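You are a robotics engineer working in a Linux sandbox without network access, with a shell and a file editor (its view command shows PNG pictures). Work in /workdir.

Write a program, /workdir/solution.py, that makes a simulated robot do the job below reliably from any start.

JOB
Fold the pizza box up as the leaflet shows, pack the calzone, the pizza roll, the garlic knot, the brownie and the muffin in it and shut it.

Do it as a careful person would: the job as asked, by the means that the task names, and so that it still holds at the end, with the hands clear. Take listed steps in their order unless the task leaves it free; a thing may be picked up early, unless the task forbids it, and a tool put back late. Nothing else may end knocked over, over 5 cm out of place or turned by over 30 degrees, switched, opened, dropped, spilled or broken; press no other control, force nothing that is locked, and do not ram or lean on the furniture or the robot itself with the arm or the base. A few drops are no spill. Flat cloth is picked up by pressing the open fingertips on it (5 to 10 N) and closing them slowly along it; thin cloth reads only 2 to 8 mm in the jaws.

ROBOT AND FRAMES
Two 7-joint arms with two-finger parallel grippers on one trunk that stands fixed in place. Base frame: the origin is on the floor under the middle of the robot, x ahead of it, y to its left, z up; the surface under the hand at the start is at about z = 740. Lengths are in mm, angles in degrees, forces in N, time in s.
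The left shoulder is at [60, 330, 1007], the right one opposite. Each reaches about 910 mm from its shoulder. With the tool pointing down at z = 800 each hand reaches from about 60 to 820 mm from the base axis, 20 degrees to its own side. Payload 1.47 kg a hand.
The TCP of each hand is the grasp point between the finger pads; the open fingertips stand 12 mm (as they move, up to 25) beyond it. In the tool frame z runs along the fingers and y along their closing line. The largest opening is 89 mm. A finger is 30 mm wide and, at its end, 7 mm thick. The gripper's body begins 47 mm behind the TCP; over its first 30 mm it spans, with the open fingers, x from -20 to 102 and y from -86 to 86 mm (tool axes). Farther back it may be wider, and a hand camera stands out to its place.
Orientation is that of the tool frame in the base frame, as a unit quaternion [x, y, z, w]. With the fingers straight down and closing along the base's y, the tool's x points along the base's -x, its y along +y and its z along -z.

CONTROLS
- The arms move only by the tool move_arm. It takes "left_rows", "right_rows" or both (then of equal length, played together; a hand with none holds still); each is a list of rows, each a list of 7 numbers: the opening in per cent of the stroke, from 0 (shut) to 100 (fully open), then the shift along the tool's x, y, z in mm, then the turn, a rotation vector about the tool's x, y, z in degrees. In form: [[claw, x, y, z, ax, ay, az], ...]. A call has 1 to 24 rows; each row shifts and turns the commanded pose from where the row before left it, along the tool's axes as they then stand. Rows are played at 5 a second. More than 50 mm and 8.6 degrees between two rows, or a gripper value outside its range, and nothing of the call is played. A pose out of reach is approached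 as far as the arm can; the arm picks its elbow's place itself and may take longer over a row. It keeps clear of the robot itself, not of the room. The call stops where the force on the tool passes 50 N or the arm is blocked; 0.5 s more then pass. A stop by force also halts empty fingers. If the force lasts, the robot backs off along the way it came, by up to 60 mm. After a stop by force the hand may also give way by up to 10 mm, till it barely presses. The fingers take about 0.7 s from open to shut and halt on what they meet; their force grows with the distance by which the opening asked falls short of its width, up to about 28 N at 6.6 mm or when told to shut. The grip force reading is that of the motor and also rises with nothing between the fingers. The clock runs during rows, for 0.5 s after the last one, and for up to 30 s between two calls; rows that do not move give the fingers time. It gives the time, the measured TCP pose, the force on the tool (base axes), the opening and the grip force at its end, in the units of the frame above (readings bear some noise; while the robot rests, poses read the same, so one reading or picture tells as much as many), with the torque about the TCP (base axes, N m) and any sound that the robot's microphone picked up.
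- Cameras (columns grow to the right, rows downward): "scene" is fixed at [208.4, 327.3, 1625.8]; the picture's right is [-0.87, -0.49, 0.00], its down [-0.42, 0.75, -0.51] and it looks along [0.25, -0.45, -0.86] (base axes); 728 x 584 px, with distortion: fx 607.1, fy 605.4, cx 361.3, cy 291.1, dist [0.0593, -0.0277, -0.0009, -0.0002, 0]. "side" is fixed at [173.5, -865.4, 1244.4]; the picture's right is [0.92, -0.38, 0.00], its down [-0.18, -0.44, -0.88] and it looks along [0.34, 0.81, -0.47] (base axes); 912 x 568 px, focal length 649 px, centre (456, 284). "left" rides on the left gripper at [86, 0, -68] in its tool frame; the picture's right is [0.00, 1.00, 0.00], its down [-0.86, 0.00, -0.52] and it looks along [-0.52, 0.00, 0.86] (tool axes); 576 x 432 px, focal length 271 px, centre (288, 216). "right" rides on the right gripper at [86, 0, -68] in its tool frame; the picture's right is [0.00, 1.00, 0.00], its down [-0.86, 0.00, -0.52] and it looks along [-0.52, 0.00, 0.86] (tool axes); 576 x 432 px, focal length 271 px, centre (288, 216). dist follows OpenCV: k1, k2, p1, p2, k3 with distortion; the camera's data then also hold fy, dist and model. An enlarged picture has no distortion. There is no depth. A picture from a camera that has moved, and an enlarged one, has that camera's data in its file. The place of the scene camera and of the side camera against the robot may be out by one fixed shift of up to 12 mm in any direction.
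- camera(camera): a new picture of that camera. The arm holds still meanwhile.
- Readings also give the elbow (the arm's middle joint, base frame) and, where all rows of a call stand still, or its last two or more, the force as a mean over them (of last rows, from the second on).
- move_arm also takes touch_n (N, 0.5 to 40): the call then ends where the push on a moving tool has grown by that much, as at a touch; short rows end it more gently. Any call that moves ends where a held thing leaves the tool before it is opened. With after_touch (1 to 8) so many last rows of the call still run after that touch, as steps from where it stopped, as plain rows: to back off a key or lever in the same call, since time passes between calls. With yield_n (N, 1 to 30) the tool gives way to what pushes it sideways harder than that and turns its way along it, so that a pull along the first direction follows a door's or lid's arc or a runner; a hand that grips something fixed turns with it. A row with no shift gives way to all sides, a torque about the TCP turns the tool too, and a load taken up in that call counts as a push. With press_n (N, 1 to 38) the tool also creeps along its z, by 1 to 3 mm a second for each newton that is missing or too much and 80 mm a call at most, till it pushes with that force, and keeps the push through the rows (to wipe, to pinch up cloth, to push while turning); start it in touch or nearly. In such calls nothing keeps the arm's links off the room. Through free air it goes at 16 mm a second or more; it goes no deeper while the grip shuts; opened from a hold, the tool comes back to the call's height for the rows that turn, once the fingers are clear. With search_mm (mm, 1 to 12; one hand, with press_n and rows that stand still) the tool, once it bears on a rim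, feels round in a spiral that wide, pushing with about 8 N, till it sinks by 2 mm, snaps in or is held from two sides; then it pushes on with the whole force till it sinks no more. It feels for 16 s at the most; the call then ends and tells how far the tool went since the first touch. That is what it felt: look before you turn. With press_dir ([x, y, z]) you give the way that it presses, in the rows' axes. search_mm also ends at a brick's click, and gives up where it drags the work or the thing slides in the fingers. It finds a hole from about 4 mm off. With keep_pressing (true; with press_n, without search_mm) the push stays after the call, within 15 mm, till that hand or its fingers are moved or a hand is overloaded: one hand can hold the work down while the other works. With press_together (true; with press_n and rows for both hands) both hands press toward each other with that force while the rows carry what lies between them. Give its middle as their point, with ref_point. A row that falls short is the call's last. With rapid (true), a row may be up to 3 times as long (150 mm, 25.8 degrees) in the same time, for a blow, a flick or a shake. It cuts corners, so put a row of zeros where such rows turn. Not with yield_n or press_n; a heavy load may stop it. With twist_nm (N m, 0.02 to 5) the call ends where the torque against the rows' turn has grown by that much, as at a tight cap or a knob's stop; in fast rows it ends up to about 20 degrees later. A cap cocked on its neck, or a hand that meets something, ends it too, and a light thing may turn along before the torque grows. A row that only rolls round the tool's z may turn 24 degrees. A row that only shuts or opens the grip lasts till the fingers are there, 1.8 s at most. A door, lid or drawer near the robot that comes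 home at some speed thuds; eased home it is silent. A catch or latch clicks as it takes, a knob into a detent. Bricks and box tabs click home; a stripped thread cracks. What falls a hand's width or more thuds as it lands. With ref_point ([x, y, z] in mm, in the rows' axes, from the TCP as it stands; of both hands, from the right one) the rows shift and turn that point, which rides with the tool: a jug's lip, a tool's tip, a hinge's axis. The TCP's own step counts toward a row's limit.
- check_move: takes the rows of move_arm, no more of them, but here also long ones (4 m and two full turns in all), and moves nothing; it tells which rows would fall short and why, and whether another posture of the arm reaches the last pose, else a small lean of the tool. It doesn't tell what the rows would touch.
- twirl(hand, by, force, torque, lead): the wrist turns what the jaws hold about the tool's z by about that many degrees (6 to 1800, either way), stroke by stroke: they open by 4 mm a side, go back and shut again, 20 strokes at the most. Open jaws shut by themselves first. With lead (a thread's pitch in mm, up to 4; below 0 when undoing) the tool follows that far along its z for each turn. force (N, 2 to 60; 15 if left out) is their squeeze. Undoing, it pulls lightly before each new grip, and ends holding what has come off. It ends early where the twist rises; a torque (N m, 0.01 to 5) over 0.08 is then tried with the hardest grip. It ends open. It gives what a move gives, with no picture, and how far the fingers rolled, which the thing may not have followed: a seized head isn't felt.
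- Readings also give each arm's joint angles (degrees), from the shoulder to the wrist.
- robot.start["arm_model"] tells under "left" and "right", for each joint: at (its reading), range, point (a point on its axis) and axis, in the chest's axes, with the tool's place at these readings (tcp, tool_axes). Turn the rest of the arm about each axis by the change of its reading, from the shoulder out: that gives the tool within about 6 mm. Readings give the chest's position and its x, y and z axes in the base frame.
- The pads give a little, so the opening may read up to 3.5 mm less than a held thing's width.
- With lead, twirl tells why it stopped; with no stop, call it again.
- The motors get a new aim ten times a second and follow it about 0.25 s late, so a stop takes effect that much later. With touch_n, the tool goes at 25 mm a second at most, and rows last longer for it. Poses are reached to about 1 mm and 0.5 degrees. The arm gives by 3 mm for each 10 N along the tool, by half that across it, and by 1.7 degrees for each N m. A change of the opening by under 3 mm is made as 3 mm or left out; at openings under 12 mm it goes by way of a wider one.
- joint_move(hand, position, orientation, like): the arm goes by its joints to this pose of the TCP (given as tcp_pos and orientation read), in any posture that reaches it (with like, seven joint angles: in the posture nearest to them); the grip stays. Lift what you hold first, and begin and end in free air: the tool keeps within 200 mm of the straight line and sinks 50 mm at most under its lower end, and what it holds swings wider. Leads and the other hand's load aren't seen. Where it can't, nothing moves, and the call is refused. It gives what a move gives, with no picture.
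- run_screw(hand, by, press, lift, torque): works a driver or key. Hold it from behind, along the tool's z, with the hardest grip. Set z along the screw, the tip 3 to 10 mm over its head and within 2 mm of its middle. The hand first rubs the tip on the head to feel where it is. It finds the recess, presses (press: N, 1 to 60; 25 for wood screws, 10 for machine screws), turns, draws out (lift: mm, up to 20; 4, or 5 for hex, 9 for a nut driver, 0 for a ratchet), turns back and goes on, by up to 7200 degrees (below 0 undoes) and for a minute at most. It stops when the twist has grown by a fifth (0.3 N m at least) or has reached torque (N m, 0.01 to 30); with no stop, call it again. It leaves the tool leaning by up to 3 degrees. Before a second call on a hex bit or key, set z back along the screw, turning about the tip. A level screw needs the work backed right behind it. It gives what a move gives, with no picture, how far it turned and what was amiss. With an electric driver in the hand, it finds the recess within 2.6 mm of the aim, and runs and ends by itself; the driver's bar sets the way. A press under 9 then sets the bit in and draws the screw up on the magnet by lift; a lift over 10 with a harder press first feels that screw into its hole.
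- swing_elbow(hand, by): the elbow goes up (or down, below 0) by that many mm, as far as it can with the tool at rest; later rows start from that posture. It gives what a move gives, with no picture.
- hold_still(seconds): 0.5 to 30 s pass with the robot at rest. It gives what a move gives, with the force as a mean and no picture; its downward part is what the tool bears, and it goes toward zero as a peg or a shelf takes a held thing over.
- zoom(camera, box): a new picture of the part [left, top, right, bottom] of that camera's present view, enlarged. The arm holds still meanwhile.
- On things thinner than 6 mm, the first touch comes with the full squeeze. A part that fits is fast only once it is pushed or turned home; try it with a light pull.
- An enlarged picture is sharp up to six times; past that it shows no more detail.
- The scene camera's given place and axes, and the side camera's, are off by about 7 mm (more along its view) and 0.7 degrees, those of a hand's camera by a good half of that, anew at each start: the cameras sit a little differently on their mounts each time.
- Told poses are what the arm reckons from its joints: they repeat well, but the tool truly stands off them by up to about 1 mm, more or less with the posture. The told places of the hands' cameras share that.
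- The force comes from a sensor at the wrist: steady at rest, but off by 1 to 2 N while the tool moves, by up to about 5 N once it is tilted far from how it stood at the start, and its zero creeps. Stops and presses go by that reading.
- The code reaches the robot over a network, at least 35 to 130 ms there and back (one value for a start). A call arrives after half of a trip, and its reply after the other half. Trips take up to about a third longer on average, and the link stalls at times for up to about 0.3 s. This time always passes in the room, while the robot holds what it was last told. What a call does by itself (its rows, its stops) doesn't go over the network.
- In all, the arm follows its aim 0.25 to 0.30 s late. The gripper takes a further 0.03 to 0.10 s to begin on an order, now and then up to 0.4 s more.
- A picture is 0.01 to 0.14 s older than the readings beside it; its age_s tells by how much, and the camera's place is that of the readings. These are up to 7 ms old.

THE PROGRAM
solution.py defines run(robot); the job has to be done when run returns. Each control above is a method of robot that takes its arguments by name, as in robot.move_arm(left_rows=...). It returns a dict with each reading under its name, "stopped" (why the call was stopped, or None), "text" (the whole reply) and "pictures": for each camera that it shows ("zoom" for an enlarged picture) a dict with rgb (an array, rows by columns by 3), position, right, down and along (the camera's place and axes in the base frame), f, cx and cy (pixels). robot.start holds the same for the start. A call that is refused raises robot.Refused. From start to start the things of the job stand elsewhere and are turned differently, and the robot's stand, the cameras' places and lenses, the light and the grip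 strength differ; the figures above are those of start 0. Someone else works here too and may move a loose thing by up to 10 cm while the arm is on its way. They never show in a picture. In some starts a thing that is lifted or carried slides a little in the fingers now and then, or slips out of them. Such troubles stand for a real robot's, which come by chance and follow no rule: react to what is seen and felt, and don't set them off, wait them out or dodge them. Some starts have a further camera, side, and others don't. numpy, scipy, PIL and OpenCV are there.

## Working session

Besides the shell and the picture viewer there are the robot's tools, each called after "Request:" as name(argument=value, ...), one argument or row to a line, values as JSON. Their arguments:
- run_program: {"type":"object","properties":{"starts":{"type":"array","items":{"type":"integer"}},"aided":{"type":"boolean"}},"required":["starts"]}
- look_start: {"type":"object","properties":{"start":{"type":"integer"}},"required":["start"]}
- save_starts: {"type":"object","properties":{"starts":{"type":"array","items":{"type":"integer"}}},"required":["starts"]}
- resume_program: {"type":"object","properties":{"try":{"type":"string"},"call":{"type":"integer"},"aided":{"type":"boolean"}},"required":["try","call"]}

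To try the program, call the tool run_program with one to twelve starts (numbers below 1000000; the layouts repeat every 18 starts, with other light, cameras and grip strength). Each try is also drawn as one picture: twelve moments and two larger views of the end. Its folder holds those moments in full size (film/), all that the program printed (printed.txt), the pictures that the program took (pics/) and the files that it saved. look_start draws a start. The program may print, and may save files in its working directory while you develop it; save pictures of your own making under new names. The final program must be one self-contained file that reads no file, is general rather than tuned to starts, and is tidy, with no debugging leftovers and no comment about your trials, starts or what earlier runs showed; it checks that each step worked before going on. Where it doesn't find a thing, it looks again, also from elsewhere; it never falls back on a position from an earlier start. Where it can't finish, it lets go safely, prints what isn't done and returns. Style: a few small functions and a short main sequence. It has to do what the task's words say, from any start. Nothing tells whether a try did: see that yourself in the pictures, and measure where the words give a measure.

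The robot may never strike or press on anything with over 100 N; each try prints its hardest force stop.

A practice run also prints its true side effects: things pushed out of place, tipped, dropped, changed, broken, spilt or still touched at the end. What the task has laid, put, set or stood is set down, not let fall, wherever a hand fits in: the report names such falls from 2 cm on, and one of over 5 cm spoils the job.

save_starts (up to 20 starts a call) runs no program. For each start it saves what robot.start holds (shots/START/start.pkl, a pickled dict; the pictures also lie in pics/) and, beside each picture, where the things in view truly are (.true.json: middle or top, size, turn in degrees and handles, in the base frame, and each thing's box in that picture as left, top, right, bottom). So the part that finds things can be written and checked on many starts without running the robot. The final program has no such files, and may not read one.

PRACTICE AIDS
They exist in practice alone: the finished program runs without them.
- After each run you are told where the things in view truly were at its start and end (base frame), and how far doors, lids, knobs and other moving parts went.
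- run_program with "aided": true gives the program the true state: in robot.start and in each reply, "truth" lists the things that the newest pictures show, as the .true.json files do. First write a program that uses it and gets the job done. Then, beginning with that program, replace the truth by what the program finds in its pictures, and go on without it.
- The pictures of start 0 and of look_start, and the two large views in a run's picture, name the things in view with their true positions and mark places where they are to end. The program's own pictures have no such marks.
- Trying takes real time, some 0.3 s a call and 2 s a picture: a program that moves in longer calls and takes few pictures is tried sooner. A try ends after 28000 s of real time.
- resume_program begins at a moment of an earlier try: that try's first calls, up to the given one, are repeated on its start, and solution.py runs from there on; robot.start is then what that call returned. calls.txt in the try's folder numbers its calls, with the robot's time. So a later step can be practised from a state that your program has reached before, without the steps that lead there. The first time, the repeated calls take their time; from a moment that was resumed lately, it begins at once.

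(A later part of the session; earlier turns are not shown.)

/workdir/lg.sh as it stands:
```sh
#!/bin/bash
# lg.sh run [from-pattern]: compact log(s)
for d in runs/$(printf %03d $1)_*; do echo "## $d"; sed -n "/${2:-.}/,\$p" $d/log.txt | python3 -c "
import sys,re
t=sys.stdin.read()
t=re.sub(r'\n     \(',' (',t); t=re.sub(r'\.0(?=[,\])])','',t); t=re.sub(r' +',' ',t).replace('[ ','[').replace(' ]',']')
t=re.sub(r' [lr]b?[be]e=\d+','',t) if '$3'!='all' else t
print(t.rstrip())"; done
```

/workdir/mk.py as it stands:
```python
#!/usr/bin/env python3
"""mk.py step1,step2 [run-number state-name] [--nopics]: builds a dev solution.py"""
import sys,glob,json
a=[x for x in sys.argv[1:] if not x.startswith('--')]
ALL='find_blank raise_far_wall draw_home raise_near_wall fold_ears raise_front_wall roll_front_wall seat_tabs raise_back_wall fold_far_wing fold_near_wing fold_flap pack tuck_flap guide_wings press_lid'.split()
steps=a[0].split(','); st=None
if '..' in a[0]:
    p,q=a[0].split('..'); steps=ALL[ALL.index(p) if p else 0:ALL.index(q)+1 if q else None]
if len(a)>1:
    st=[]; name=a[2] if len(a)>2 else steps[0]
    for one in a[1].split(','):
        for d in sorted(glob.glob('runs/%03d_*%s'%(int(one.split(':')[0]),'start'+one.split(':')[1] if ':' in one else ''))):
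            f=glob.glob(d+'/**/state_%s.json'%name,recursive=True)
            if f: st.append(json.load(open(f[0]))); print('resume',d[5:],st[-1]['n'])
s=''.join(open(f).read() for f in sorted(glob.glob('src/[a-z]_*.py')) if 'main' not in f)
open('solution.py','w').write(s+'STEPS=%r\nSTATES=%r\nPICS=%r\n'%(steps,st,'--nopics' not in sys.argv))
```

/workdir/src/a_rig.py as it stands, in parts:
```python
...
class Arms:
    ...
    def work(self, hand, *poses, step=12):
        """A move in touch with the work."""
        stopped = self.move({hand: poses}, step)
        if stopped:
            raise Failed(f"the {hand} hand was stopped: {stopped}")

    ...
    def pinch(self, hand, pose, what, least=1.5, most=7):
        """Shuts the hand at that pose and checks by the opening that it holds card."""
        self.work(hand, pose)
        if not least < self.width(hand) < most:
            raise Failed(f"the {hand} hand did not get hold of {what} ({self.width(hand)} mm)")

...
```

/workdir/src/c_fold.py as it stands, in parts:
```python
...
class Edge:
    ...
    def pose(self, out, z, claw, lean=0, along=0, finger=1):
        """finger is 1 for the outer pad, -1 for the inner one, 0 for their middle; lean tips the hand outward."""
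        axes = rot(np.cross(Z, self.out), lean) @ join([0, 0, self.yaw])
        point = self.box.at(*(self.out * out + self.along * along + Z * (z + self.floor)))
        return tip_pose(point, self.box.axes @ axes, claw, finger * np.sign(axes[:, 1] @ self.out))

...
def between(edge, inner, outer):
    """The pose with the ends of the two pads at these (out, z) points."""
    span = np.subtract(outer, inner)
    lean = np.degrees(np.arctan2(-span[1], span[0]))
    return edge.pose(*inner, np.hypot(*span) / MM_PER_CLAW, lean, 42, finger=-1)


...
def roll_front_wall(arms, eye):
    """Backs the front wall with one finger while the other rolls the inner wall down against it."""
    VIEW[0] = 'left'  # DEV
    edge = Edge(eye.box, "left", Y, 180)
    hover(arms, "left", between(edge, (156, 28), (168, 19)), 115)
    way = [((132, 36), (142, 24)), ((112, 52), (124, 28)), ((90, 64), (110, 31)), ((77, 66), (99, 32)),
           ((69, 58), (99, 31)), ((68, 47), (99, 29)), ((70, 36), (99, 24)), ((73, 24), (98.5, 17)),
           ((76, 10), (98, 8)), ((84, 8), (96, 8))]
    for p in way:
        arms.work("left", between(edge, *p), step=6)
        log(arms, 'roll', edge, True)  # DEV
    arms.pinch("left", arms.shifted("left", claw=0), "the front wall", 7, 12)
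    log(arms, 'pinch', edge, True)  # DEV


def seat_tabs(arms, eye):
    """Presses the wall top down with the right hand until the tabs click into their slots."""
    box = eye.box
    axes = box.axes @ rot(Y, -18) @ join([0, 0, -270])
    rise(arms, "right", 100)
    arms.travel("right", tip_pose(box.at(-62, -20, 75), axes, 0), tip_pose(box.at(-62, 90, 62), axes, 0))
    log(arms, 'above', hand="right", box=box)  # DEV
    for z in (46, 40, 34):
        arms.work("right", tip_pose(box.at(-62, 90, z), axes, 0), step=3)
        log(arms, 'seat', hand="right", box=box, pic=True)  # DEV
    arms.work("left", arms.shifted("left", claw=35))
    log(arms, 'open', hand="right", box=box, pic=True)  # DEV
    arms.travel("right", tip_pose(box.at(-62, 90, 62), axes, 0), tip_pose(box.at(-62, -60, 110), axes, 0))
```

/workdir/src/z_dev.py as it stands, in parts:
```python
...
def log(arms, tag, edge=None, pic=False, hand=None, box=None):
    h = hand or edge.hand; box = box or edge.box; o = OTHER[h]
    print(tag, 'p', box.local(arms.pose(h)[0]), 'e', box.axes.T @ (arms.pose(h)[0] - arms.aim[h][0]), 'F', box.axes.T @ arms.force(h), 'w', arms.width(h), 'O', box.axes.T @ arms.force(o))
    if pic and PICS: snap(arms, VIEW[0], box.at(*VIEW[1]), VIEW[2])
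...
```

```bash
cd /workdir; cat src/b_see.py src/b_spot.py src/d_lid.py src/e_food.py src/f_shut.py
```

```text
# ---------------------------------------------------------------- seeing the box

class Box:
    """The box's frame: u points away from the robot, v to the front wall, z up from the table."""

    def __init__(self, centre, yaw, tilt=0):
        """With a tilt, the box is tipped up on its front edge."""
        self.yaw, self.axes = yaw, rot(Z, yaw) @ rot(X, -tilt)
        self.centre = np.array([*centre[:2], TABLE]) + (rot(Z, yaw) - self.axes) @ (95.5 * Y)

    def at(self, u, v, z):
        return self.centre + self.axes @ [u, v, z]

    def local(self, point):
        return self.axes.T @ (np.asarray(point) - self.centre)


def outline(z, *segments):
    """Pairs of a point (u, v, z) and its outward normal along these edges of the far half and their mirror images."""
    half = []
    for u0, v0, u1, v1 in segments:
        length = np.hypot(u1 - u0, v1 - v0)
        normal = (v0 - v1) / length, (u1 - u0) / length, 0
        half += [(point, normal) for point in np.linspace((u0, v0, z), (u1, v1, z), int(length / 7) + 1)]
    return np.r_[half, np.multiply(half, [-1, 1, 1])]


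BLANK = outline(2, (4, 183, 27, 183), (36, 186, 59, 186), (68, 183, 78, 183), (81.8, 179, 84.1, 150),
                (95, 145.5, 115, 145.5), (119, 143, 126.7, 128.5), (128, 122, 128, 96), (130, 87, 130, -87),
                (128, -96, 128, -117), (126.7, -123.3, 119, -140), (117.5, -188, 117.5, -290),
                (77, -318, 67.5, -345), (62, -348, 4, -348))
NEAR_HALF = BLANK[BLANK[:, 0, 0] < 89]
RIM = outline(45, (4, 96, 82, 96), (90.5, 86, 90.5, -80))


class View:
    """A picture from a hand's camera; mount is the camera's error of place (mm) and turn (degrees)."""

    def __init__(self, picture, mount):
        told = np.column_stack([picture[name] for name in ("right", "down", "along")])
        self.position, self.axes = picture["position"] + told @ mount[:3], told @ rot(mount[3:], 1)
        self.picture = picture

    def pixels(self, points):
        seen = (points - self.position) @ self.axes
        middle = np.array([self.picture["cx"], self.picture["cy"]]) - 0.5
        return seen[..., :2] / np.maximum(seen[..., 2:], 1) * self.picture["f"] + middle

    def sample(self, field, points):
        """The values of a picture-sized field at these points in the room; NaN outside the picture."""
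        columns, rows = np.moveaxis(self.pixels(points), -1, 0)
        return ndimage.map_coordinates(field, [rows, columns], order=1, cval=np.nan)

    def tints(self, points):
        """log(red / green) and log(green / blue) at these points, which do not change with the light's strength."""
        logs = np.log(cv2.GaussianBlur(self.picture["rgb"].astype(np.float32), (0, 0), 1.0) + 4)
        return np.stack([self.sample(logs[..., i] - logs[..., i + 1], points) for i in (0, 1)], -1)

    def brownness(self):
        """High on card, low on the table, NaN on the black fingers."""
        red, _, blue = cv2.GaussianBlur(self.picture["rgb"].astype(np.float32), (0, 0), 0.8).transpose(2, 0, 1)
        return np.where(red > 0.3 * np.median(red), (red - blue) / (red + blue + 10), np.nan)


def placed(pose, points):
    """Points of the box's frame in the room, for the box's pose (x, y, yaw)."""
    return points @ rot(Z, pose[2]).T + [pose[0], pose[1], TABLE]


def rough_pose(view, shape, guess, span):
    """The pose within span (mm, degrees) of the guess with most brown inside the outline and least outside."""
    field, (points, normals) = view.brownness(), shape[::2].swapaxes(0, 1)
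    steps = np.arange(-span[0], span[0] + 1, 7)
    shifts = np.stack(np.meshgrid(steps, steps, [0]), -1).reshape(-1, 1, 3)
    best = []
    for yaw in guess[2] + np.arange(-span[1], span[1] + 1, 3):
        inside, outside = (view.sample(field, placed((*guess[:2], yaw), points + by * normals) + shifts)
                           for by in (-8, 8))
        scores = np.nansum(np.clip(inside - outside, -0.15, 0.15), axis=1)
        best.append((scores.max(), *(guess[:2] + shifts[scores.argmax(), 0, :2]), yaw))
    return np.array(max(best)[1:])


def edge_points(view, shape, pose, reach):
    """The outline's points with an edge of card within reach, that edge's pixels, and the normals there per mm."""
    points, normals = shape.swapaxes(0, 1)
    offsets = np.arange(-reach - 2, reach + 2.01, 0.25)
    profiles = view.sample(view.brownness(), placed(pose, points[:, None] + offsets[:, None] * normals[:, None]))
    falls = np.nan_to_num(profiles[:, :-16] - profiles[:, 16:])
    weights = np.maximum(falls - 0.6 * falls.max(axis=1, keepdims=True), 0) + 1e-9
    offset = weights @ offsets[8:-8] / weights.sum(axis=1)
    good = (falls.max(axis=1) > 0.09) & np.isfinite(profiles).all(axis=1)
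    found, aside, beyond = (view.pixels(placed(pose, points + offset[:, None] * normals + by))[good]
                            for by in (0, np.cross(Z, normals), normals))
    across = (aside - found)[:, ::-1] * [1, -1]
    return points[good], found, across / np.sum(across * (beyond - found), axis=1, keepdims=True)


def fit_pose(pictures, shape, pose, mount, calibrate):
    """Fits the outline to the pictures' edges. Gives the pose, the mount and the least share of it that was seen."""
    def misses(values):
        return [np.sum((View(picture, mount + values[3:]).pixels(placed(values[:3], points)) - found) * across, axis=1)
                for picture, (points, found, across) in zip(pictures, edges)]

    def costs(values):
        return np.r_[reach / 5 * np.arctan(np.concatenate(misses(values)) * 5 / reach), values[3:] * stiffness]

    stiffness = np.array([0.6, 0.6, 0.25, 10, 10, 20]) if calibrate else 100
    values = np.r_[pose, np.zeros(6)]
    for reach in (16, 8, 4):
        edges = [edge_points(View(picture, mount + values[3:]), shape, values[:3], reach) for picture in pictures]
        values = optimize.least_squares(costs, values).x
    share = min(np.sum(np.abs(miss) < 1.5) for miss in misses(values)) / len(shape)
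    return values[:3], mount + values[3:], share


# ---------------------------------------------------------------- seeing the food

Food = namedtuple("Food", "name width waist tint shape")
Sighting = namedtuple("Sighting", "score place yaw")
ARC = np.column_stack(cos_sin(np.arange(0, 361, 15)))
HALF_MOON, SQUARE, ROUND = ARC[:13] * [29, -29] + [0, 14.5], ARC[3::6] * 28, ARC * 22
FOODS = [Food("calzone", 28, 7, (0.30, 0.45), HALF_MOON), Food("pizza roll", 44, 11, (0.38, 0.43), ROUND),
         Food("garlic knot", 42, 12, (0.205, 0.425), ROUND), Food("brownie", 40, 18, (0.2, 0.04), SQUARE),
         Food("muffin", 45, 18, (0.23, 0.495), ROUND)]


def stencil(shape, yaw):
    """A filter that takes the mean inside the turned shape less half the mean in a band round it."""
    inside = np.zeros((81 * 3, 81 * 3), np.uint8)
    cv2.fillPoly(inside, [np.round((shape @ rot(Z, yaw)[:2, :2].T + 40) * 3 + 1).astype(np.int32)], 1)
    band = (ndimage.distance_transform_edt(1 - inside) <= 15) - inside.astype(float)
    return 9 * cv2.resize(inside / inside.sum() - 0.5 * band / band.sum(), (81, 81), interpolation=cv2.INTER_AREA)


def food_scores(food, tints):
    """How well the food's shape and colour fit at each place of a map of tints, and its best yaw there."""
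    red, yellow = np.moveaxis(np.nan_to_num(tints), -1, 0)
    hue = yellow - 1.4 * red
    if food.shape is SQUARE:
        foodness = np.minimum((-hue - 0.08) / 0.06, (0.24 - yellow) / 0.06)
    else:
        foodness = np.maximum((yellow - 0.35) / 0.06, np.minimum((hue - 0.05) / 0.05, (yellow - 0.25) / 0.05))
    yaws = np.arange(0, 1 if food.shape is ROUND else 90 if food.shape is SQUARE else 360, 5)
    fits = np.array([cv2.filter2D(np.clip(foodness, 0, 1), -1, stencil(food.shape, yaw)) for yaw in yaws])
    mean = np.dstack([cv2.GaussianBlur(part, (0, 0), 6) for part in (red, yellow)])
    return fits.max(axis=0) - 2 * np.linalg.norm(mean - food.tint, axis=2), yaws[fits.argmax(axis=0)]


def spot_foods(view, grey, middle, span, level):
    """The foods seen within span of the middle, by name, if they lie at that level over the table."""
    grid = np.stack(np.meshgrid(*[np.arange(m - s, m + s) for m, s in zip(middle, span)], TABLE + level), -1)[:, :, 0]
    maps = {food.name: food_scores(food, view.tints(grid + food.waist * Z) - grey) for food in FOODS}
    seen = {}
    while maps:
        name = max(maps, key=lambda n: maps[n][0].max())
        scores, yaws = maps.pop(name)
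        at = np.unravel_index(scores.argmax(), scores.shape)
        if scores[at] > 0.4:
            seen[name] = Sighting(scores[at], grid[at][:2], yaws[at])
            for others, _ in maps.values():
                others[np.linalg.norm(grid - grid[at], axis=2) < 28] = 0
    return seen


class Eye:
    """The left hand's camera and what it has found out: its own errors and where the box is."""

    def __init__(self, arms):
        self.arms, self.mount, self.grey, self.box = arms, np.zeros(6), np.zeros(2), None

    def view(self):
        return View(self.arms.call("camera", camera="left")["pictures"]["left"], self.mount)

    @staticmethod
    def stand(point, yaw, tilt=31):
        """The hand's pose with the camera at that point; at a tilt of 31 degrees it looks straight down."""
        axes = rot(Z, yaw) @ rot(Y, tilt) @ DOWN
        return point - axes @ [86, 0, -68], axes, 100

    def look_from(self, point, yaw, tilt=31):
        hover(self.arms, "left", self.stand(np.array(point, float), yaw, tilt), 100)
        return self.view()

    def survey(self):
        """Finds the flat blank from three sides, which also shows how the camera sits on its mount."""
        self.arms.jump("left", *self.stand(np.array([360, -60, 1060]), 10, 20)[:2])
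        for shift in ([0, 0, 0], [0, 40, 50], [-30, -30, 20]):
            stands = ([360, -60, 1060], 10, 20), ([430, -110, 1090], 180), ([430, -120, 1060], 90)
            views = [self.look_from(np.add(point, shift), *turn) for point, *turn in stands]
            pose = rough_pose(views[1], BLANK, np.array([430, -130, 0]), (160, 45))
            pose, mount, share = fit_pose([view.picture for view in views], BLANK, pose, self.mount, True)
            note(self, 'survey', pose, share, mount)  # DEV
            if share > 0.25:
                self.mount, self.box = mount, Box(pose, pose[2])
                self.grey = np.nanmedian(views[1].tints(placed(pose, BLANK[:, 0] + 20 * BLANK[:, 1])), axis=0)
                return
        raise Failed("the blank was not found")

    def find_box(self, shape, u=0, v=0, yaw=90):
        """Finds the box anew from over its point (u, v); gives the last view."""
        guess = np.r_[self.box.centre[:2], self.box.yaw]
        for aside, height in ((0, 290), (30, 350), (-20, 400)):
            view = self.look_from(self.box.at(u, v + aside, height), yaw + self.box.yaw)
            pose, _, share = fit_pose([view.picture], shape, rough_pose(view, shape, guess, (112, 15)), self.mount, False)
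            note(self, 'find', pose, share)  # DEV
            if share > 0.3:
                self.box = Box(pose, pose[2])
                return view
        raise Failed("the box was not found")

    def sees_card(self, view, *points):
        """For each of these points of the box's frame, whether the view shows card there rather than table."""
        return np.sum(view.tints(np.array([self.box.at(*point) for point in points])) - self.grey, axis=1) > 0.2

    def foods(self, view, middle, span, level=12):
        seen = spot_foods(view, self.grey, middle, span, level)
        note_foods(self, seen)  # DEV
        return seen


# ---------------------------------------------------------------- the lid

SPOT, SPOT_YAW = np.array([425.0, -110.0]), 12
SHUT, SHUT_YAW = np.array([440.0, -75.0]), -3
REST = 38


class Lid:
    """The lid's frame for given angles of the back wall and of the lid: u, along the lid, into its inner face."""

    def __init__(self, box, back, lid=0):
        cos, sin = cos_sin(back)
        self.hinge = box.at(0, -94 - 43 * cos, 1.5 + 43 * sin)
        self.axes = box.axes @ rot(X, -back - lid) @ np.diag([1, -1, 1])

    def at(self, u, along, inward):
        return self.hinge + self.axes @ [u, along, inward]

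    def pose(self, point, approach, closing, claw):
        """A pose from vectors in the lid's frame; the fingers point along approach, tool y along closing."""
        z, y = self.axes @ approach, self.axes @ closing
        return tip_pose(self.at(*point), np.column_stack([np.cross(y, z), y, z]), claw)

    def on_wing(self, side, angle, claw=0, back=0):
        """The grip on the front end of a wing folded by that angle, or that much short of it."""
        cos, sin = cos_sin(angle)
        out, normal = np.array([side * cos, 0, sin]), np.array([-side * sin, 0, cos])
        approach = -0.94 * Y - 0.342 * out
        return self.pose(side * 84.5 * X + 142 * Y + 21 * out - back * approach, approach, -normal, claw)

    def on_flap(self, angle, claw=0, back=0):
        cos, sin = cos_sin(angle)
        out = np.array([0, cos, sin])
        return self.pose(178 * Y + (15 + back) * out, -out, np.array([0, sin, -cos]), claw)

    def astride(self, outer, inner):
        """The pose over the lid's front end with the ends of the two pads at these (along, inward) points."""
        span = np.r_[0, np.subtract(inner, outer)]
        opening = np.linalg.norm(span)
        return self.pose(np.r_[0, outer] + span / 2, np.cross(X, span) / opening, -span / opening, opening / MM_PER_CLAW)


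def on_front(box, claw=0, z=9):
    return Edge(box, "left", Y, 180).pose(90.5, z, claw, finger=0)


def take_front_wall(arms, eye):
    hover(arms, "left", on_front(eye.box, 30), 80)
    arms.pinch("left", on_front(eye.box), "the front wall", 7, 12)


def raise_back_wall(arms, eye):
    VIEW[0] = 'right'  # DEV
    step_aside(arms, eye.box, "right")
    eye.find_box(RIM, -20, 10, 180)
    take_front_wall(arms, eye)
    eye.box = Box(SPOT, SPOT_YAW)
    box = Box(SPOT, SPOT_YAW, 25)
    lid = Lid(box, -2.2, -1.4)
    hover(arms, "right", lid.on_wing(1, 0, 50, 90), 260)
    arms.work("left", on_front(Box(SPOT, SPOT_YAW)), on_front(box), step=15)
    log(arms, 'tilted', hand='left', box=Box(SPOT, SPOT_YAW), pic=True)  # DEV
    arms.work("right", lid.on_wing(1, 0, 50), step=20)
    arms.pinch("right", lid.on_wing(1, 0), "the far wing")
    log(arms, 'grip', hand='right', box=Box(SPOT, SPOT_YAW), pic=True)  # DEV
    boxes = [Box(SPOT, SPOT_YAW, tilt) for tilt in (17, 8, 0)]
    arms.move({"left": [on_front(b) for b in boxes], "right": [Lid(b, a).on_wing(1, 0) for b, a in zip(boxes, (8, 20, 32))]}, 15)
    box = boxes[-1]
    log(arms, 'flat', hand='right', box=box, pic=True)  # DEV
    arms.work("right", *[Lid(box, a).on_wing(1, 0) for a in (42, 52, 61, 70, 79, 88)], step=20)
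    log(arms, 'up', hand='right', box=box, pic=True)  # DEV


def fold_wing(arms, box, side, back):
    lid = Lid(box, back)
    arms.work("right", *[lid.on_wing(side, a) for a in range(15, 106, 15)])
    log(arms, 'rolled', hand='right', box=box, pic=True)  # DEV
    arms.call("hold_still", seconds=6)
    arms.work("right", *[Lid(box, b).on_wing(side, a) for a, b in np.linspace((105, back), (60, REST), 5)[1:]], step=20)
    log(arms, 'back', hand='right', box=box, pic=True)  # DEV
    lid = Lid(box, REST)
    arms.work("right", lid.on_wing(side, 60, 25))
    arms.work("right", lid.on_wing(side, 60, 25, 80), step=25)
    log(arms, 'free', hand='right', box=box, pic=True)  # DEV


def fold_far_wing(arms, eye):
    fold_wing(arms, Box(SPOT, SPOT_YAW), 1, 88)


def fold_near_wing(arms, eye):
    VIEW[0] = 'right'  # DEV
    box = Box(SPOT, SPOT_YAW)
    lid = Lid(box, REST)
    arms.travel("right", lid.on_wing(-1, 0, 80, 90))
    log(arms, 'before', hand='right', box=box, pic=True)  # DEV
    arms.work("right", lid.on_wing(-1, 0, 80), step=25)
    arms.pinch("right", lid.on_wing(-1, 0), "the near wing")
    log(arms, 'grip', hand='right', box=box, pic=True)  # DEV
    arms.work("right", *[Lid(box, a).on_wing(-1, 0) for a in (48, 58, 68)], step=20)
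    fold_wing(arms, box, -1, 68)


def fold_flap(arms, eye):
    VIEW[0] = 'right'  # DEV
    box = Box(SPOT, SPOT_YAW)
    lid = Lid(box, REST)
    arms.travel("right", lid.on_flap(0, 80, 70))
    log(arms, 'before', hand='right', box=box, pic=True)  # DEV
    arms.work("right", lid.on_flap(0, 80), step=25)
    arms.pinch("right", lid.on_flap(0), "the flap")
    log(arms, 'grip', hand='right', box=box, pic=True)  # DEV
    arms.work("right", *[Lid(box, b).on_flap(a) for a, b in np.linspace((0, REST), (120, 15), 9)[1:]])
    log(arms, 'bent', hand='right', box=box, pic=True)  # DEV
    arms.call("hold_still", seconds=4)
    arms.work("right", *[Lid(box, b).on_flap(a) for a, b in np.linspace((120, 15), (68, REST), 4)[1:]], step=20)
    arms.work("right", lid.on_flap(68, 30))
    arms.work("right", lid.on_flap(68, 30, 50), step=25)
    log(arms, 'free', hand='right', box=box, pic=True)  # DEV


def tuck_flap(arms, eye):
    """Backs the lid with one finger while the other folds the flap right over, and starts the lid's hinge."""
    VIEW[0] = 'side'; VIEW[1] = (0, -100, 100); VIEW[2] = 500  # DEV
    take_front_wall(arms, eye)
    box = eye.box = Box(SHUT, SHUT_YAW)
    arms.work("left", on_front(box))
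    lid = Lid(box, 27)
    arms.jump("right", *lid.astride((250, -25), (250, 55))[:2])
    arms.travel("right", lid.astride((235, -25), (235, 55)))
    arms.work("right", lid.astride((160, -25), (160, 55)), step=20)
    log(arms, 'astride', hand='right', box=box, pic=False)  # DEV
    arms.work("right", *[Lid(box, back).astride((160, -1.5), (160, 68)) for back in range(30, 81, 10)], step=20)
    log(arms, 'lifted', hand='right', box=box, pic=False)  # DEV
    lid = Lid(box, 80)
    way = [(166, (205, 55)), (168, (199, 25)), (166, (180, 27)), (160, (164, 22)), (150, (150, 14)), (143, (143, 10.5))]
    arms.work("right", *[lid.astride((along, -1.5), inner) for along, inner in way[:2]], step=10)
    log(arms, 'poised', hand='right', box=box, pic=False)  # DEV
    arms.work("right", *[lid.astride((along, -1.5), inner) for along, inner in way[2:]], step=6)
    log(arms, 'pinched', hand='right', box=box, pic=False)  # DEV
    arms.work("right", Lid(box, 88).astride((143, -1.5), (143, 10.5)))
    arms.work("left", on_front(box, 30))
    hover(arms, "left", (box.at(-140, 250, 150), *arms.aim["left"][1:]))
    arms.work("right", *[Lid(box, 88, a).astride((143, -1.5), (143, 10.5)) for a in range(10, 41, 10)], step=15)
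    log(arms, 'hinge', hand='right', box=box, pic=True)  # DEV
    arms.call("hold_still", seconds=6)


# ---------------------------------------------------------------- packing

PLACES = [(0, 0), (-47, -42), (47, -42), (-47, 38), (47, 38), (0, 45), (0, -48), (-50, 0), (50, 0)]


def look_for_food(eye, food):
    """Looks over the board and the table before the box, from one place after another, until the food is seen."""
    for point in ([430, 240, 1040], [430, 120, 1080], [350, 200, 1020], [510, 200, 1020]):
        seen = eye.foods(eye.look_from(point, 90), (440, 150), (190, 190))
        seen = {name: s for name, s in seen.items() if np.abs(eye.box.local([*s.place, TABLE])).max() > 105}
        if food.name in seen and seen[food.name].score > 0.55:
            return seen
    return {}


def look_in_box(eye):
    """The places (u, v) of the foods in the box, by name."""
    seen = eye.foods(eye.find_box(RIM, -20, 10, 180), eye.box.centre[:2], (100, 100), 3)
    places = {name: eye.box.local([*s.place, TABLE])[:2] for name, s in seen.items()}
    return {name: place for name, place in places.items() if np.abs(place).max() < 72}


def grip_axes(food, seen):
    """Tool axes that suit the food's shape and leave the fingers room beside its neighbours."""
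    def room(yaw):
        finger = (food.width / 2 + 14) * np.array(cos_sin(yaw + 90))
        return min([45] + [np.linalg.norm(place + way * finger - other.place)
                           for name, other in seen.items() if name != food.name for way in (1, -1)])

    _, place, yaw = seen[food.name]
    every = 30 if food.shape is ROUND else 90 if food.shape is SQUARE else 180
    yaws = sorted(np.arange((yaw - 90) % every + 90, 270, every), key=lambda y: abs(y - 185))
    return join([0, 0, max(yaws, key=room)])


def grip_gently(arms, width):
    """Shuts the left hand a little further each time until it feels the food."""
    for gap in np.arange(width - 1, width - 14, -1.5):
        arms.work("left", *[arms.shifted("left", claw=(gap + 4) / MM_PER_CLAW)] * 2)
        arms.work("left", arms.shifted("left", claw=gap / MM_PER_CLAW))
        print('   gap', gap, arms.width("left"), arms.now["left_gripper_force"])  # DEV
        if arms.now["left_gripper_force"] > 2.2:
            return True
    return False


def pick(arms, eye, food, seen):
    """Takes hold of the food, looking again from right over it. Tells whether that worked."""
    claw = (food.width + 17) / MM_PER_CLAW
    for _ in range(3):
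        place = seen[food.name].place
        hover(arms, "left", tip_pose([*place, TABLE + 58], grip_axes(food, seen), claw), 85)
        again = eye.foods(eye.view(), place, (120, 120))
        if food.name not in again:
            return False
        seen.update({name: s for name, s in again.items() if name == food.name or s.score > 0.65})
        if np.linalg.norm(seen[food.name].place - place) < 12:
            break
    arms.work("left", tip_pose([*seen[food.name].place, TABLE + 46], grip_axes(food, seen), claw))
    arms.touch("left", -48 * Z, 3)
    print('   floor', arms.aim["left"][0][2] - TABLE, arms.force("left"))  # DEV
    if arms.aim["left"][0][2] > TABLE + 41:
        return False
    arms.work("left", arms.shifted("left", 6 * Z))
    return grip_gently(arms, food.width)


def put(arms, box, food, place):
    """Carries the held food low over the front wall and sets it down there. Tells whether it arrived."""
    claw, axes = arms.aim["left"][2], join([0, 0, box.yaw + 180])
    start = tip_pose([*arms.aim["left"][0][:2], TABLE + 57], *arms.aim["left"][1:])
    way = [start] + [tip_pose(box.at(*p), axes, claw) for p in ((place[0] / 2, 125, 57), (*place, 57), (*place, 16))]
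    stopped = arms.move({"left": way}, 15, carrying=True)
    print('   carried', food.name, stopped, arms.width("left"), arms.now["left_gripper_force"], arms.force("left"))  # DEV
    arrived = not stopped and arms.now["left_gripper_force"] > 0.8
    if arms.now["left_gripper_force"] > 0.8:
        arms.touch("left", Z * (TABLE + 30 - arms.aim["left"][0][2]), 3)
    arms.work("left", arms.shifted("left", claw=(food.width + 6) / MM_PER_CLAW))
    return arrived


def pack(arms, eye):
    arms.work("left", on_front(eye.box, 30))
    packed, seen = look_in_box(eye), {}
    for _ in range(3):
        for food in FOODS:
            for _ in range(4):
                if food.name in packed:
                    break
                seen = seen if food.name in seen else look_for_food(eye, food)
                place = max(PLACES, key=lambda p: min([58] + [np.hypot(*(p - q)) for q in packed.values()]))
                if food.name in seen and pick(arms, eye, food, seen) and put(arms, eye.box, food, place):
                    packed[food.name] = np.array(place)
                    del seen[food.name]
                else:
                    arms.work("left", arms.shifted("left", claw=max(arms.aim["left"][2], (food.width + 6) / MM_PER_CLAW)))
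                    packed, seen = look_in_box(eye), {}
        packed = look_in_box(eye)
        if len(packed) == len(FOODS):
            return
    raise Failed("not in the box: " + ", ".join(food.name for food in FOODS if food.name not in packed))


# ---------------------------------------------------------------- shutting

def at_wing(box, hand, lid, out, lift=0):
    """The pose with a fingertip's corner that far out beside the hand's wing; the other left finger lies on the lid."""
    side, lid = SIDE[hand], Lid(box, 88, lid)
    axes = box.axes @ rot(X, 22 * side) @ rot(Y, 22 * side) @ join([0, 0, 50 if hand == "left" else -180])
    claw = (22.5 + lift) / (axes[:, 1] @ lid.axes[:, 2]) / MM_PER_CLAW if hand == "left" else 0
    return tip_pose(lid.at(side * out, 120, 21) + 15 * axes[:, 0], axes, claw, 1)


def guide_wings(arms, eye):
    """Pushes both wings in and leads the lid down by them until they are inside the side walls."""
    VIEW[0] = 'side'; VIEW[1] = (0, -50, 80); VIEW[2] = 450  # DEV
    box = Box(SHUT, SHUT_YAW)
    def both(*way, step):
        return arms.move({h: [at_wing(box, h, *place) for place in way] for h in HANDS}, step)
    arms.travel("left", at_wing(box, "left", 40, 180, 10))
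    arms.work("left", at_wing(box, "left", 40, 104, 10), at_wing(box, "left", 40, 104))
    log(arms, 'holds', hand='left', box=box, pic=True)  # DEV
    lid = Lid(box, 88, 40)
    arms.work("right", lid.astride((143, -12), (143, 50)), lid.astride((185, -20), (205, 45)), step=20)
    log(arms, 'free', hand='left', box=box, pic=True)  # DEV
    hover(arms, "right", at_wing(box, "right", 40, 122), 260)
    log(arms, 'beside', hand='right', box=box, pic=True)  # DEV
    both((40, 102), (40, 78), step=6)
    log(arms, 'in', hand='right', box=box, pic=True)  # DEV
    for way in ([(50, 78), (60, 78)], [(68, 78), (75, 78)]):
        both(*way, step=8)
        log(arms, 'arc', hand='right', box=box, pic=True)  # DEV
    both((75, 95), step=8)
    log(arms, 'out', hand='right', box=box, pic=True)  # DEV
    arms.work("right", at_wing(box, "right", 75, 125))
    arms.travel("right", arms.shifted("right", box.axes @ [0, -100, 100]))
    rise(arms, "left", 130)
    log(arms, 'free', hand='left', box=box, pic=True)  # DEV


def press_lid(arms, eye):
    box = eye.box
    VIEW[0] = 'side'; VIEW[1] = (0, -50, 80); VIEW[2] = 450  # DEV
    axes = box.axes @ join([0, 0, 0])
    hover(arms, "left", tip_pose(box.at(0, 50, 110), axes, 0), 130)
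    for z in (60, 44):
        arms.work("left", tip_pose(box.at(0, 50, z), axes, 0), step=4)
        log(arms, 'press', hand='left', box=box, pic=True)  # DEV
    arms.call("hold_still", seconds=6)
    rise(arms, "left", 150)
    log(arms, 'free', hand='left', box=box, pic=True)  # DEV
    arms.call("hold_still", seconds=10)
    log(arms, 'free', hand='left', box=box, pic=True)  # DEV
```

```bash
cd /workdir; ./lg.sh 54 'raise_front' | cut -c1-220; ./lg.sh 56 'free' | cut -c1-220; sed -n '/def raise_front_wall/,$p' src_045/c_fold.py; ls runs | tail -20
```

```text
## runs/054_start22
== raise_front_wall call 94 t 167.1
arc -0.8 p [0.4 157.8 24.1] e [0.4 7.9 -0.3] F [-0.6 11.8 5.5] w 56.9 O [0.1 -2.5 16.4]
arc 9.8 p [-0.3 156. 34.7] e [-0.3 7.7 -2.4] F [0.8 10.7 0.8] w 55.9 O [-0.8 -4.8 17.1]
arc 23.2 p [0.1 151.8 48.1] e [0.1 7.1 -1.4] F [-0.3 10. 1.9] w 55.9 O [-0.8 -5.3 17.3]
arc 35.5 p [0.2 145.9 60.4] e [0.2 7. -0.7] F [-0.3 9.6 2.5] w 55.9 O [-0.9 -5.2 17.]
arc 46.7 p [-0.3 131.5 71.6] e [-0.3 0.2 -0.1] F [0.2 -0.3 0.] w 53.2 O [-0.8 -4.8 17.]
pried p [-0.1 165.5 62.4] e [-0.1 -0.2 0.6] F [-0. -0.7 0.] w 53.2 O [-1.1 -5. 17.2] ([431, -159, 741], 176, 0) wt=9 rs=79 lfe=82 rfe=81
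under p [0.2 141.3 17.6] e [0.2 6.1 -0.9] F [-0.4 8.1 1.] w 88.8 O [-0.8 -4.7 17.] ([431, -159, 741], 176, 0) wt=8 lfe=82 rfe=81 rs=79
up p [0.8 98.2 98.8] e [0.8 1. 1.4] F [0.7 1.9 1.1] w 43.9 O [-0.7 -4.6 16.8] ([431, -159, 741], 176, 0) iw=7 wt=25 fw=65 lfe=82 rfe=83 rs=78
grip p [0.5 114.9 79.9] e [0.5 -0.9 2.] F [-0.1 1. 1.7] w 2.9 O [-0.7 -4.3 16.7] ([431, -159, 741], 175, 0) iw=5 wt=21 fw=63 lfe=82 rfe=82 rs=77
low p [1.5 160.5 42.1] e [1.5 0.8 3.4] F [-0. 2.7 4.1] w 3.1 O [-0.6 -4.8 16.4] ([431, -160, 741], 175, 0) iw=12 wt=30 fw=12 lfe=82 rfe=81 rs=77
turn [-0. 2.9 -8.8] p [1.6 161.8 32.9] e [1.6 1.4 4.4] F [-0.8 4.4 5.] w 3.1 O [-0.7 -4.7 16.7] ([431, -160, 741], 175, 0) iw=16 wt=37 lfe=82 rfe=81 rs=77
turn [-0. 5.6 -10.1] p [1.3 162.4 31.7] e [1.3 -1.3 8.5] F [-4.8 3.7 13.8] w 3.1 O [-0.5 -4.5 16.2] ([432, -160, 741], 175, 0) iw=18 wt=35 lfe=82 rfe=81 rs=77
turn [-0. 6.6 -11.] p [1.5 160.5 32.6] e [1.5 -3.9 9.7] F [-3.2 -0.6 14.6] w 3.1 O [-0.8 -5.2 16.6] ([432, -160, 741], 175, 0) iw=29 wt=29 lfe=82 rfe=81 rs=77
turn [-0. 7.3 -11.8] p [1.8 155.8 34.8] e [1.8 -4.9 11.1] F [-2.9 -1.4 15.2] w 3.1 O [-0.3 -3.9 16.1] ([432, -159, 741], 175, 0) iw=42 wt=26 lfe=82 rfe=81 rs=77
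turn [-0. 8.1 -11.4] p [1.8 147.9 36.3] e [1.8 -5.7 12.1] F [-4.4 -0.9 18.] w 3.1 O [-0. -3.1 15.6] ([432, -159, 741], 175, 0) iw=63 wt=21 lfe=82 rfe=81 rs=77
turn [-0. 8.5 -11.3] p [2.2 139.5 35.6] e [2.2 -6.8 11.4] F [-2.9 -2.1 17.1] w 3.1 O [0. -2.6 15.7] ([432, -159, 741], 175, 0) iw=80 wt=19 lfe=82 rfe=81 rs=77
turn [-0. 8.2 -11.1] p [1.9 131.3 33.1] e [1.9 -7.5 11.3] F [-1.5 -3.7 17.5] w 2.9 O [0. -2.7 15.7] ([432, -159, 741], 175, 0) iw=98 wt=16 lfe=82 rfe=81 rs=77
lift p [0.7 116.6 68.4] e [0.7 0.5 0.6] F [1.6 2.3 0.4] w 3.1 O [-0.4 -1.9 15.9] ([431, -158, 741], 176, 0) iw=50 wt=17 fw=46 lfe=82 rfe=81 rs=77
free p [-0.1 121.8 65.6] e [-0.1 0. -0.1] F [-0. 0.3 0.4] w 30.8 O [-0.6 -2. 15.9] ([431, -158, 741], 176, 0) iw=59 wt=17 fw=19 lfe=82 rfe=81 rs=77
 after ([431, -158, 741], 176, 0) iw=59 wt=17 fw=19 lfe=82 rfe=81 rs=77
== roll_front_wall call 134 t 219.0
before p [0. 177.4 46.] e [0. -0.1 0.6] F [-0.2 -0.8 -0.1] w 18.8 O [-0.8 -1.6 16.1] ([431, -158, 741], 176, 0) iw=57 wt=16 fw=18 rs=77 lfe=82 rfe=81
roll p [0.6 156.6 47.3] e [0.6 0.3 1.3] F [-1.2 2. 0.8] w 16.1 O [-0.6 -1.8 15.4] ([431, -158, 741], 176, 0) wt=23 iw=75 fw=29 lfe=82 rfe=81 rs=77
roll p [0.2 140. 51.4] e [0.2 -0.1 0.4] F [-0.8 1.4 0.] w 26.8 O [-0.8 -2.2 15.9] ([431, -158, 741], 176, 0) wt=22 iw=74 fw=45 lfe=82 rfe=81 rs=77
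roll p [0.5 121.5 61.1] e [0.5 2.5 -0.] F [-0.7 3.6 -1.1] w 42.0 O [-0.4 -1.9 15.6] ([431, -158, 741], 176, 0) wt=18 iw=65 fw=61 lfe=82 rfe=81 rs=77
roll p [0.6 109.4 63.4] e [0.6 1.9 0.5] F [-0.1 2.7 0.5] w 45.1 O [-0.4 -1.9 15.7] ([431, -158, 741], 176, 0) wt=17 iw=57 fw=80 lfe=86 rfe=87 rs=77
roll p [-0.3 97.4 63.1] e [-0.3 0.4 -0.1] F [-0.9 1.2 -0.9] w 45.6 O [-0.2 -1.8 15.6] ([431, -158, 741], 176, 0) wt=19 iw=66 fw=82 lfe=87 rfe=87 rs=77
roll p [0.5 85.9 62.5] e [0.5 -1.7 3.6] F [-1.4 0.3 3.8] w 43.2 O [-0.2 -1.3 15.7] ([431, -158, 741], 176, 0) wt=18 iw=75 fw=92 lfe=98 rfe=96 rs=78
roll p [0.7 79.8 62.9] e [0.7 -2.9 12.] F [-7.4 5. 19.7] w 43.2 O [0. -1.6 14.9] ([431, -158, 741], 176, 0) iw=88 wt=12 fw=91 lfe=96 rfe=94 rs=78
roll p [1. 78.2 54.6] e [1. -2.3 14.6] F [-8. 6.4 23.2] w 42.0 O [-0.2 -1.8 15.6] ([431, -158, 741], 176, 0) iw=101 wt=18 fw=91 lfe=92 rfe=92 rs=81
roll p [1.4 77.2 46.2] e [1.4 -2.8 16.] F [-8.6 6.4 26.6] w 43.2 O [0.1 -1.6 14.7] ([431, -158, 741], 176, 0) iw=106 wt=26 fw=91 lfe=92 rfe=92 rs=83
roll p [1.7 81.4 44.1] e [1.7 -2.8 14.3] F [-6.9 5.5 22.9] w 32.4 O [-0.1 -2.2 15.] ([431, -158, 741], 176, 0) iw=109 wt=35 fw=91 lfe=92 rfe=92 rs=84
roll p [3.1 84.9 38.3] e [3.1 -2.3 8.3] F [-0.6 1.1 11.5] w 24.8 O [-0.3 -2.2 15.6] ([431, -158, 741], 176, 0) iw=114 wt=40 fw=89 lfe=90 rfe=90 rs=86
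roll p [2.8 87.9 35.2] e [2.8 -2.1 5.1] F [1.4 -0.3 5.4] w 19.2 O [-0.3 -1.6 15.5] ([431, -158, 741], 176, 0) iw=119 wt=46 fw=90 lfe=90 rfe=90 rs=86
pinch p [2.8 92. 32.9] e [2.8 2. 2.8] F [1.7 3.9 4.1] w 9.6 O [-0. -1.8 15.2] ([431, -158, 741], 176, 0) iw=122 fw=91 wt=57 lfe=90 rfe=90 rs=87
seat p [0.6 80.5 68.5] e [0.6 -6.5 10.1] F [-2.7 -4.5 13.6] w 0.0 O [0.3 -0.3 14.5] ([431, -158, 741], 176, 0) iw=91 wt=30 fw=70 lfe=90 rfe=88 rs=88
 after ([431, -158, 741], 176, 0) iw=78 wt=29 fw=57 lfe=82 rfe=81 rs=80
== end call 168 t 246.7
## runs/056_start22
free p [-0.5 122. 66.2] e [-0.5 0.2 0.5] F [-0.4 0.5 0.7] w 31.2 O [-0.6 -2.7 16.2] ([431, -158, 741], 176, 0) iw=59 wt=16 fw=19 lfe=82 rfe=81 rs=78
 after ([431, -158, 741], 176, 0) iw=59 wt=16 fw=19 lfe=82 rfe=81 rs=78
== roll_front_wall call 124 t 214.5
roll p [42. 157.3 47.1] e [-0. 1. 1.1] F [0.2 1.8 0.2] w 13.9 O [-0.5 -2.2 15.8] ([431, -158, 741], 176, 0) wt=22 iw=75 lfe=82 fw=29 rs=78 ls=77
roll p [41.6 140.1 51.7] e [-0.4 0. 0.7] F [-0.2 1.4 -0.1] w 26.4 O [-0.2 -1.8 15.6] ([431, -158, 741], 176, 0) wt=22 iw=73 lfe=82 fw=47 rs=78 ls=77
roll p [42.3 123.3 59.8] e [0.3 2.9 -0.1] F [-1. 3.1 -1.] w 39.6 O [-0.3 -1.9 15.7] ([431, -158, 741], 176, 0) wt=19 lfe=82 iw=67 fw=60 rs=78 ls=77
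roll p [42.7 111. 62.2] e [0.7 3. 0.3] F [-0.2 3.2 -0.8] w 39.1 O [-0.6 -2.1 15.9] ([431, -158, 741], 176, 0) lfe=87 wt=16 iw=58 fw=80 rs=77 ls=76
roll p [41.9 100.8 62.2] e [-0.1 0.9 0.] F [-0.1 2. -1.] w 39.1 O [-0.2 -1.8 15.8] ([431, -158, 741], 176, 0) lfe=88 wt=19 iw=65 fw=84 rs=77 ls=76
roll p [42.2 94.4 62.9] e [0.2 -1.2 4.1] F [-1.5 1.5 4.1] w 35.5 O [0. -1.6 15.5] ([431, -158, 741], 176, 0) lfe=94 wt=17 iw=74 fw=90 rs=77 ls=77
roll p [42.3 90.7 63.7] e [0.3 -3.1 11.2] F [-5.3 2.1 14.5] w 33.6 O [0. -1.6 15.1] ([431, -158, 741], 176, 0) lfe=95 wt=14 iw=82 fw=91 rs=78 ls=78
roll p [42.4 88.9 61.2] e [0.4 -3.4 16.9] F [-9.4 5.5 24.7] w 30.8 O [0. -1.5 14.9] ([431, -158, 741], 176, 0) lfe=93 wt=15 iw=95 fw=91 rs=79 ls=80
roll p [42.8 85.3 59.5] e [0.8 -4. 25.6] F [-14.5 9.5 38.3] w 29.2 O [0.6 -1.4 14.7] ([431, -158, 741], 175, 0) lfe=92 wt=20 iw=101 fw=91 rs=81 ls=81
roll p [43.5 84.4 56.1] e [1.5 -5.6 23.] F [-10.8 5.3 33.9] w 25.9 O [0.5 -1.7 14.5] ([432, -158, 741], 175, 0) lfe=92 wt=27 iw=106 fw=91 rs=83 ls=83
FAILED roll_front_wall the left hand did not get hold of the front wall (24.0 mm)
 after ([432, -158, 741], 175, 0) lfe=92 wt=31 iw=108 fw=91 rs=84 ls=84
def raise_front_wall(arms, box):
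    VIEW[0] = 'left'  # DEV
    edge = Edge(box, "left", Y, 180)
    find_floor(arms, edge, 191)
    press_down(arms, "right", 17)
    pry_up(arms, edge, 94, 89, 14)
    arms.work("left", edge.pose(190, 0.5, 100, 6), edge.pose(178, 1, 100, 6))
    log(arms, 'under', edge, True)  # DEV
    way = [(176, 8, 95, 8), (171, 20, 85, 12), (157, 42, 70, 12), (135, 58, 60, 12), (100, 64, 50, 12)]
    arms.work("left", *[edge.pose(*p) for p in way], step=5)
    log(arms, 'up', edge, True)  # DEV
    arms.work("left", on_inner_wall(edge, 70, 17, 3, 30), on_inner_wall(edge, 70, 17, 3))
    log(arms, 'grip', edge, True)  # DEV
    arms.work("left", on_inner_wall(edge, 50, 35, 15), on_inner_wall(edge, 15, 55, 28))
    arms.call("hold_still", seconds=3)
    log(arms, 'bent', edge, True)  # DEV
    arms.work("left", on_inner_wall(edge, 30, 35, 10), on_inner_wall(edge, 30, 35, 10, 35))


def roll_front_wall(arms, box):
    """Backs the front wall with one finger while the other rolls the inner wall down, then presses the tabs home."""
    VIEW[0] = 'left'  # DEV
    edge = Edge(box, "left", Y, 180)
    hover(arms, "left", between(edge, (160, 44), (190, 32)), 115)
    way = [((126, 53), (153, 32)), ((104, 58), (128, 28)), ((88, 66), (110, 31)), ((76, 69), (99, 32)),
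           ((65, 59), (99, 31)), ((59, 45), (98.5, 29)), ((59, 31), (98, 24)), ((63, 19), (97.5, 17)),
           ((70, 13), (97, 13)), ((78, 12), (96.5, 12)), ((84, 13), (96, 13))]
    arms.work("left", *[between(edge, *p) for p in way], step=6)
    arms.work("left", arms.shifted("left", claw=0))
    log(arms, 'pinch', edge, True)  # DEV
    arms.work("left", arms.shifted("left", -9 * Z), step=3)
    log(arms, 'down', edge, True)  # DEV
    arms.work("left", edge.pose(91, 13, 0, finger=0), edge.pose(91, 13, 30, finger=0))
    hover(arms, "left", edge.pose(87, 52, 0, finger=0), 80)
    arms.work("left", edge.pose(87, 34, 0, finger=0), step=3)
    log(arms, 'seat', edge, True)  # DEV
    rise(arms, "left", 80)
047_start13
047_start4
047_start8
048_start104
048_start22
048_start25
048_start26
048_start29
048_start39
049_start22
049_start25
049_start26
049_start31
050_start22
051_start22
052_start22
053_start22
054_start22
055_start22
056_start22
```

```bash
cd /workdir; python3 - <<'E'
s=open('src/c_fold.py').read()
a=s.index("    way = [((132, 36)"); b=s.index('def seat_tabs')
s=s[:a]+'''    way = [((132, 36), (142, 24)), ((112, 52), (124, 28)), ((90, 64), (110, 31)), ((76, 66), (102, 31)),
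           ((69, 57), (102, 30))]
    arms.work("left", *[between(edge, *p) for p in way], step=8)
    log(arms, 'roll', edge, True)  # DEV
    for p in (((67, 47), (102, 29)), ((68, 38), (102, 27)), ((72, 29), (102, 24)), ((78, 22), (100, 21)),
              ((84, 19), (98, 19))):
        position, axes, claw = between(edge, *p)
        lag = np.clip(arms.aim["left"][0] - arms.pose("left")[0], -10, 10)
        arms.work("left", (position + lag, axes, claw), step=6)
        log(arms, 'roll', edge, True)  # DEV
    arms.pinch("left", edge.pose(91, 17, 0, along=42, finger=0), "the front wall", 7, 12)
    log(arms, 'pinch', edge, True)  # DEV


'''+s[b:]
open('src/c_fold.py','w').write(s)
E
./mk.py roll_front_wall..seat_tabs 56
```

```text
resume 056_start22 124
```

Request:
resume_program(
  try="056_start22",
  call=124,
  aided=true,
)

```text
start 22: the program ran to its end; ended at 233 s after 16 calls; force stops 0; side effects: pizza box is still touched; pizza box front is still touched; pizza box inner is still touched; picture: runs/057_start22/film.png
truly, at the start (base frame, mm): pizza box middle [351.0, -175.0, 741.0], turned -179.0 degrees; calzone middle [315.0, 192.0, 764.0], turned -89.0 degrees; pizza box inside top [351.0, -176.0, 743.0], turned -179.0 degrees; pizza roll middle [417.0, 196.0, 763.0], turned -89.0 degrees; garlic knot middle [519.0, 197.0, 763.0], turned -89.0 degrees; brownie middle [367.0, 123.0, 763.0], turned -89.0 degrees; muffin middle [469.0, 125.0, 766.0], turned -89.0 degrees; pizza box left front ear middle [459.0, -54.0, 741.0], turned to -0.0 degrees (shut 90.0, open 0.0); pizza box left side middle [462.0, -172.0, 741.0], turned to 0.0 degrees (shut 90.0, open 0.0); pizza box front wall middle [349.0, -59.0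, 741.0], turned to -0.0 degrees (shut 90.0, open 0.0); pizza box wall top middle [348.0, -34.0, 741.0], turned to 0.0 degrees (shut 90.0, open 0.0); pizza box inner wall middle [348.0, -9.0, 741.0], turned to 0.0 degrees (shut 90.0, open 0.0); pizza box right front ear middle [238.0, -59.0, 741.0], turned to -0.0 degrees (shut 90.0, open 0.0); bread board middle [417.0, 160.0, 746.0], turned -89.0 degrees; pizza box left back ear middle [464.0, -287.0, 741.0], turned to 0.0 degrees (shut 90.0, open 0.0); pizza box right side middle [240.0, -177.0, 741.0], turned to 0.0 degrees (shut 90.0, open 0.0)
truly, at the end (base frame, mm): pizza box middle [432.0, -156.0, 741.0], turned 176.0 degrees; calzone middle [315.0, 192.0, 764.0], turned -89.0 degrees; pizza box inside top [432.0, -157.0, 743.0], turned 176.0 degrees; pizza roll middle [417.0, 196.0, 763.0], turned -89.0 degrees; garlic knot middle [519.0, 197.0, 763.0], turned -89.0 degrees; brownie middle [367.0, 123.0, 763.0], turned -89.0 degrees; muffin middle [469.0, 125.0, 766.0], turned -89.0 degrees; pizza box left front ear middle [502.0, -70.0, 764.0], turned to 89.9 degrees (shut 90.0, open 0.0); pizza box wall top middle [439.0, -65.0, 787.0], turned to 45.9 degrees (shut 90.0, open 0.0); pizza box inner wall middle [438.0, -71.0, 768.0], turned to 123.5 degrees (shut 90.0, open 0.0); pizza box front wall middle [439.0, -62.0, 763.0], turned to 90.6 degrees (shut 90.0, open 0.0); pizza box back wall middle [423.0, -271.0, 741.0], turned to 0.0 degrees (shut 90.0, open 0.0); pizza box right back ear middle [358.0, -245.0, 764.0], turned to 81.1 degrees (shut 90.0, open 0.0); pizza box left back ear middle [490.0, -255.0, 764.0], turned to 80.7 degrees (shut 90.0, open 0.0); pizza box right side middle [342.0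, -149.0, 763.0], turned to 86.9 degrees (shut 90.0, open 0.0); pizza box left side middle [522.0, -163.0, 763.0], turned to 86.9 degrees (shut 90.0, open 0.0)
truly, parts that move: pizza box left front ear turns from 90 (shut) to 0 (open) degrees: -0 at the start, -0 to 93.2 on the way, 89.9 at the end; pizza box left side turns from 90 (shut) to 0 (open) degrees: 0 at the start, 0 to 86.9 on the way, 86.9 at the end; pizza box front wall turns from 90 (shut) to 0 (open) degrees: -0 at the start, -0.3 to 90.6 on the way, 90.6 at the end; pizza box wall top turns from 90 (shut) to 0 (open) degrees: 0 at the start, 0 to 45.9 on the way, 45.9 at the end; pizza box inner wall turns from 90 (shut) to 0 (open) degrees: 0 at the start, -1.5 to 123.7 on the way, 123.5 at the end; pizza box right front ear turns from 90 (shut) to 0 (open) degrees: -0 at the start, -0 to 81.8 on the way, 80.8 at the end; pizza box left back ear turns from 90 (shut) to 0 (open) degrees: 0 at the start, 0 to 80.8 on the way, 80.7 at the end; pizza box right side turns from 90 (shut) to 0 (open) degrees: 0 at the start, 0 to 86.9 on the way, 86.9 at the end
FAILED roll_front_wall the left hand did not get hold of the front wall (13.7 mm)
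```

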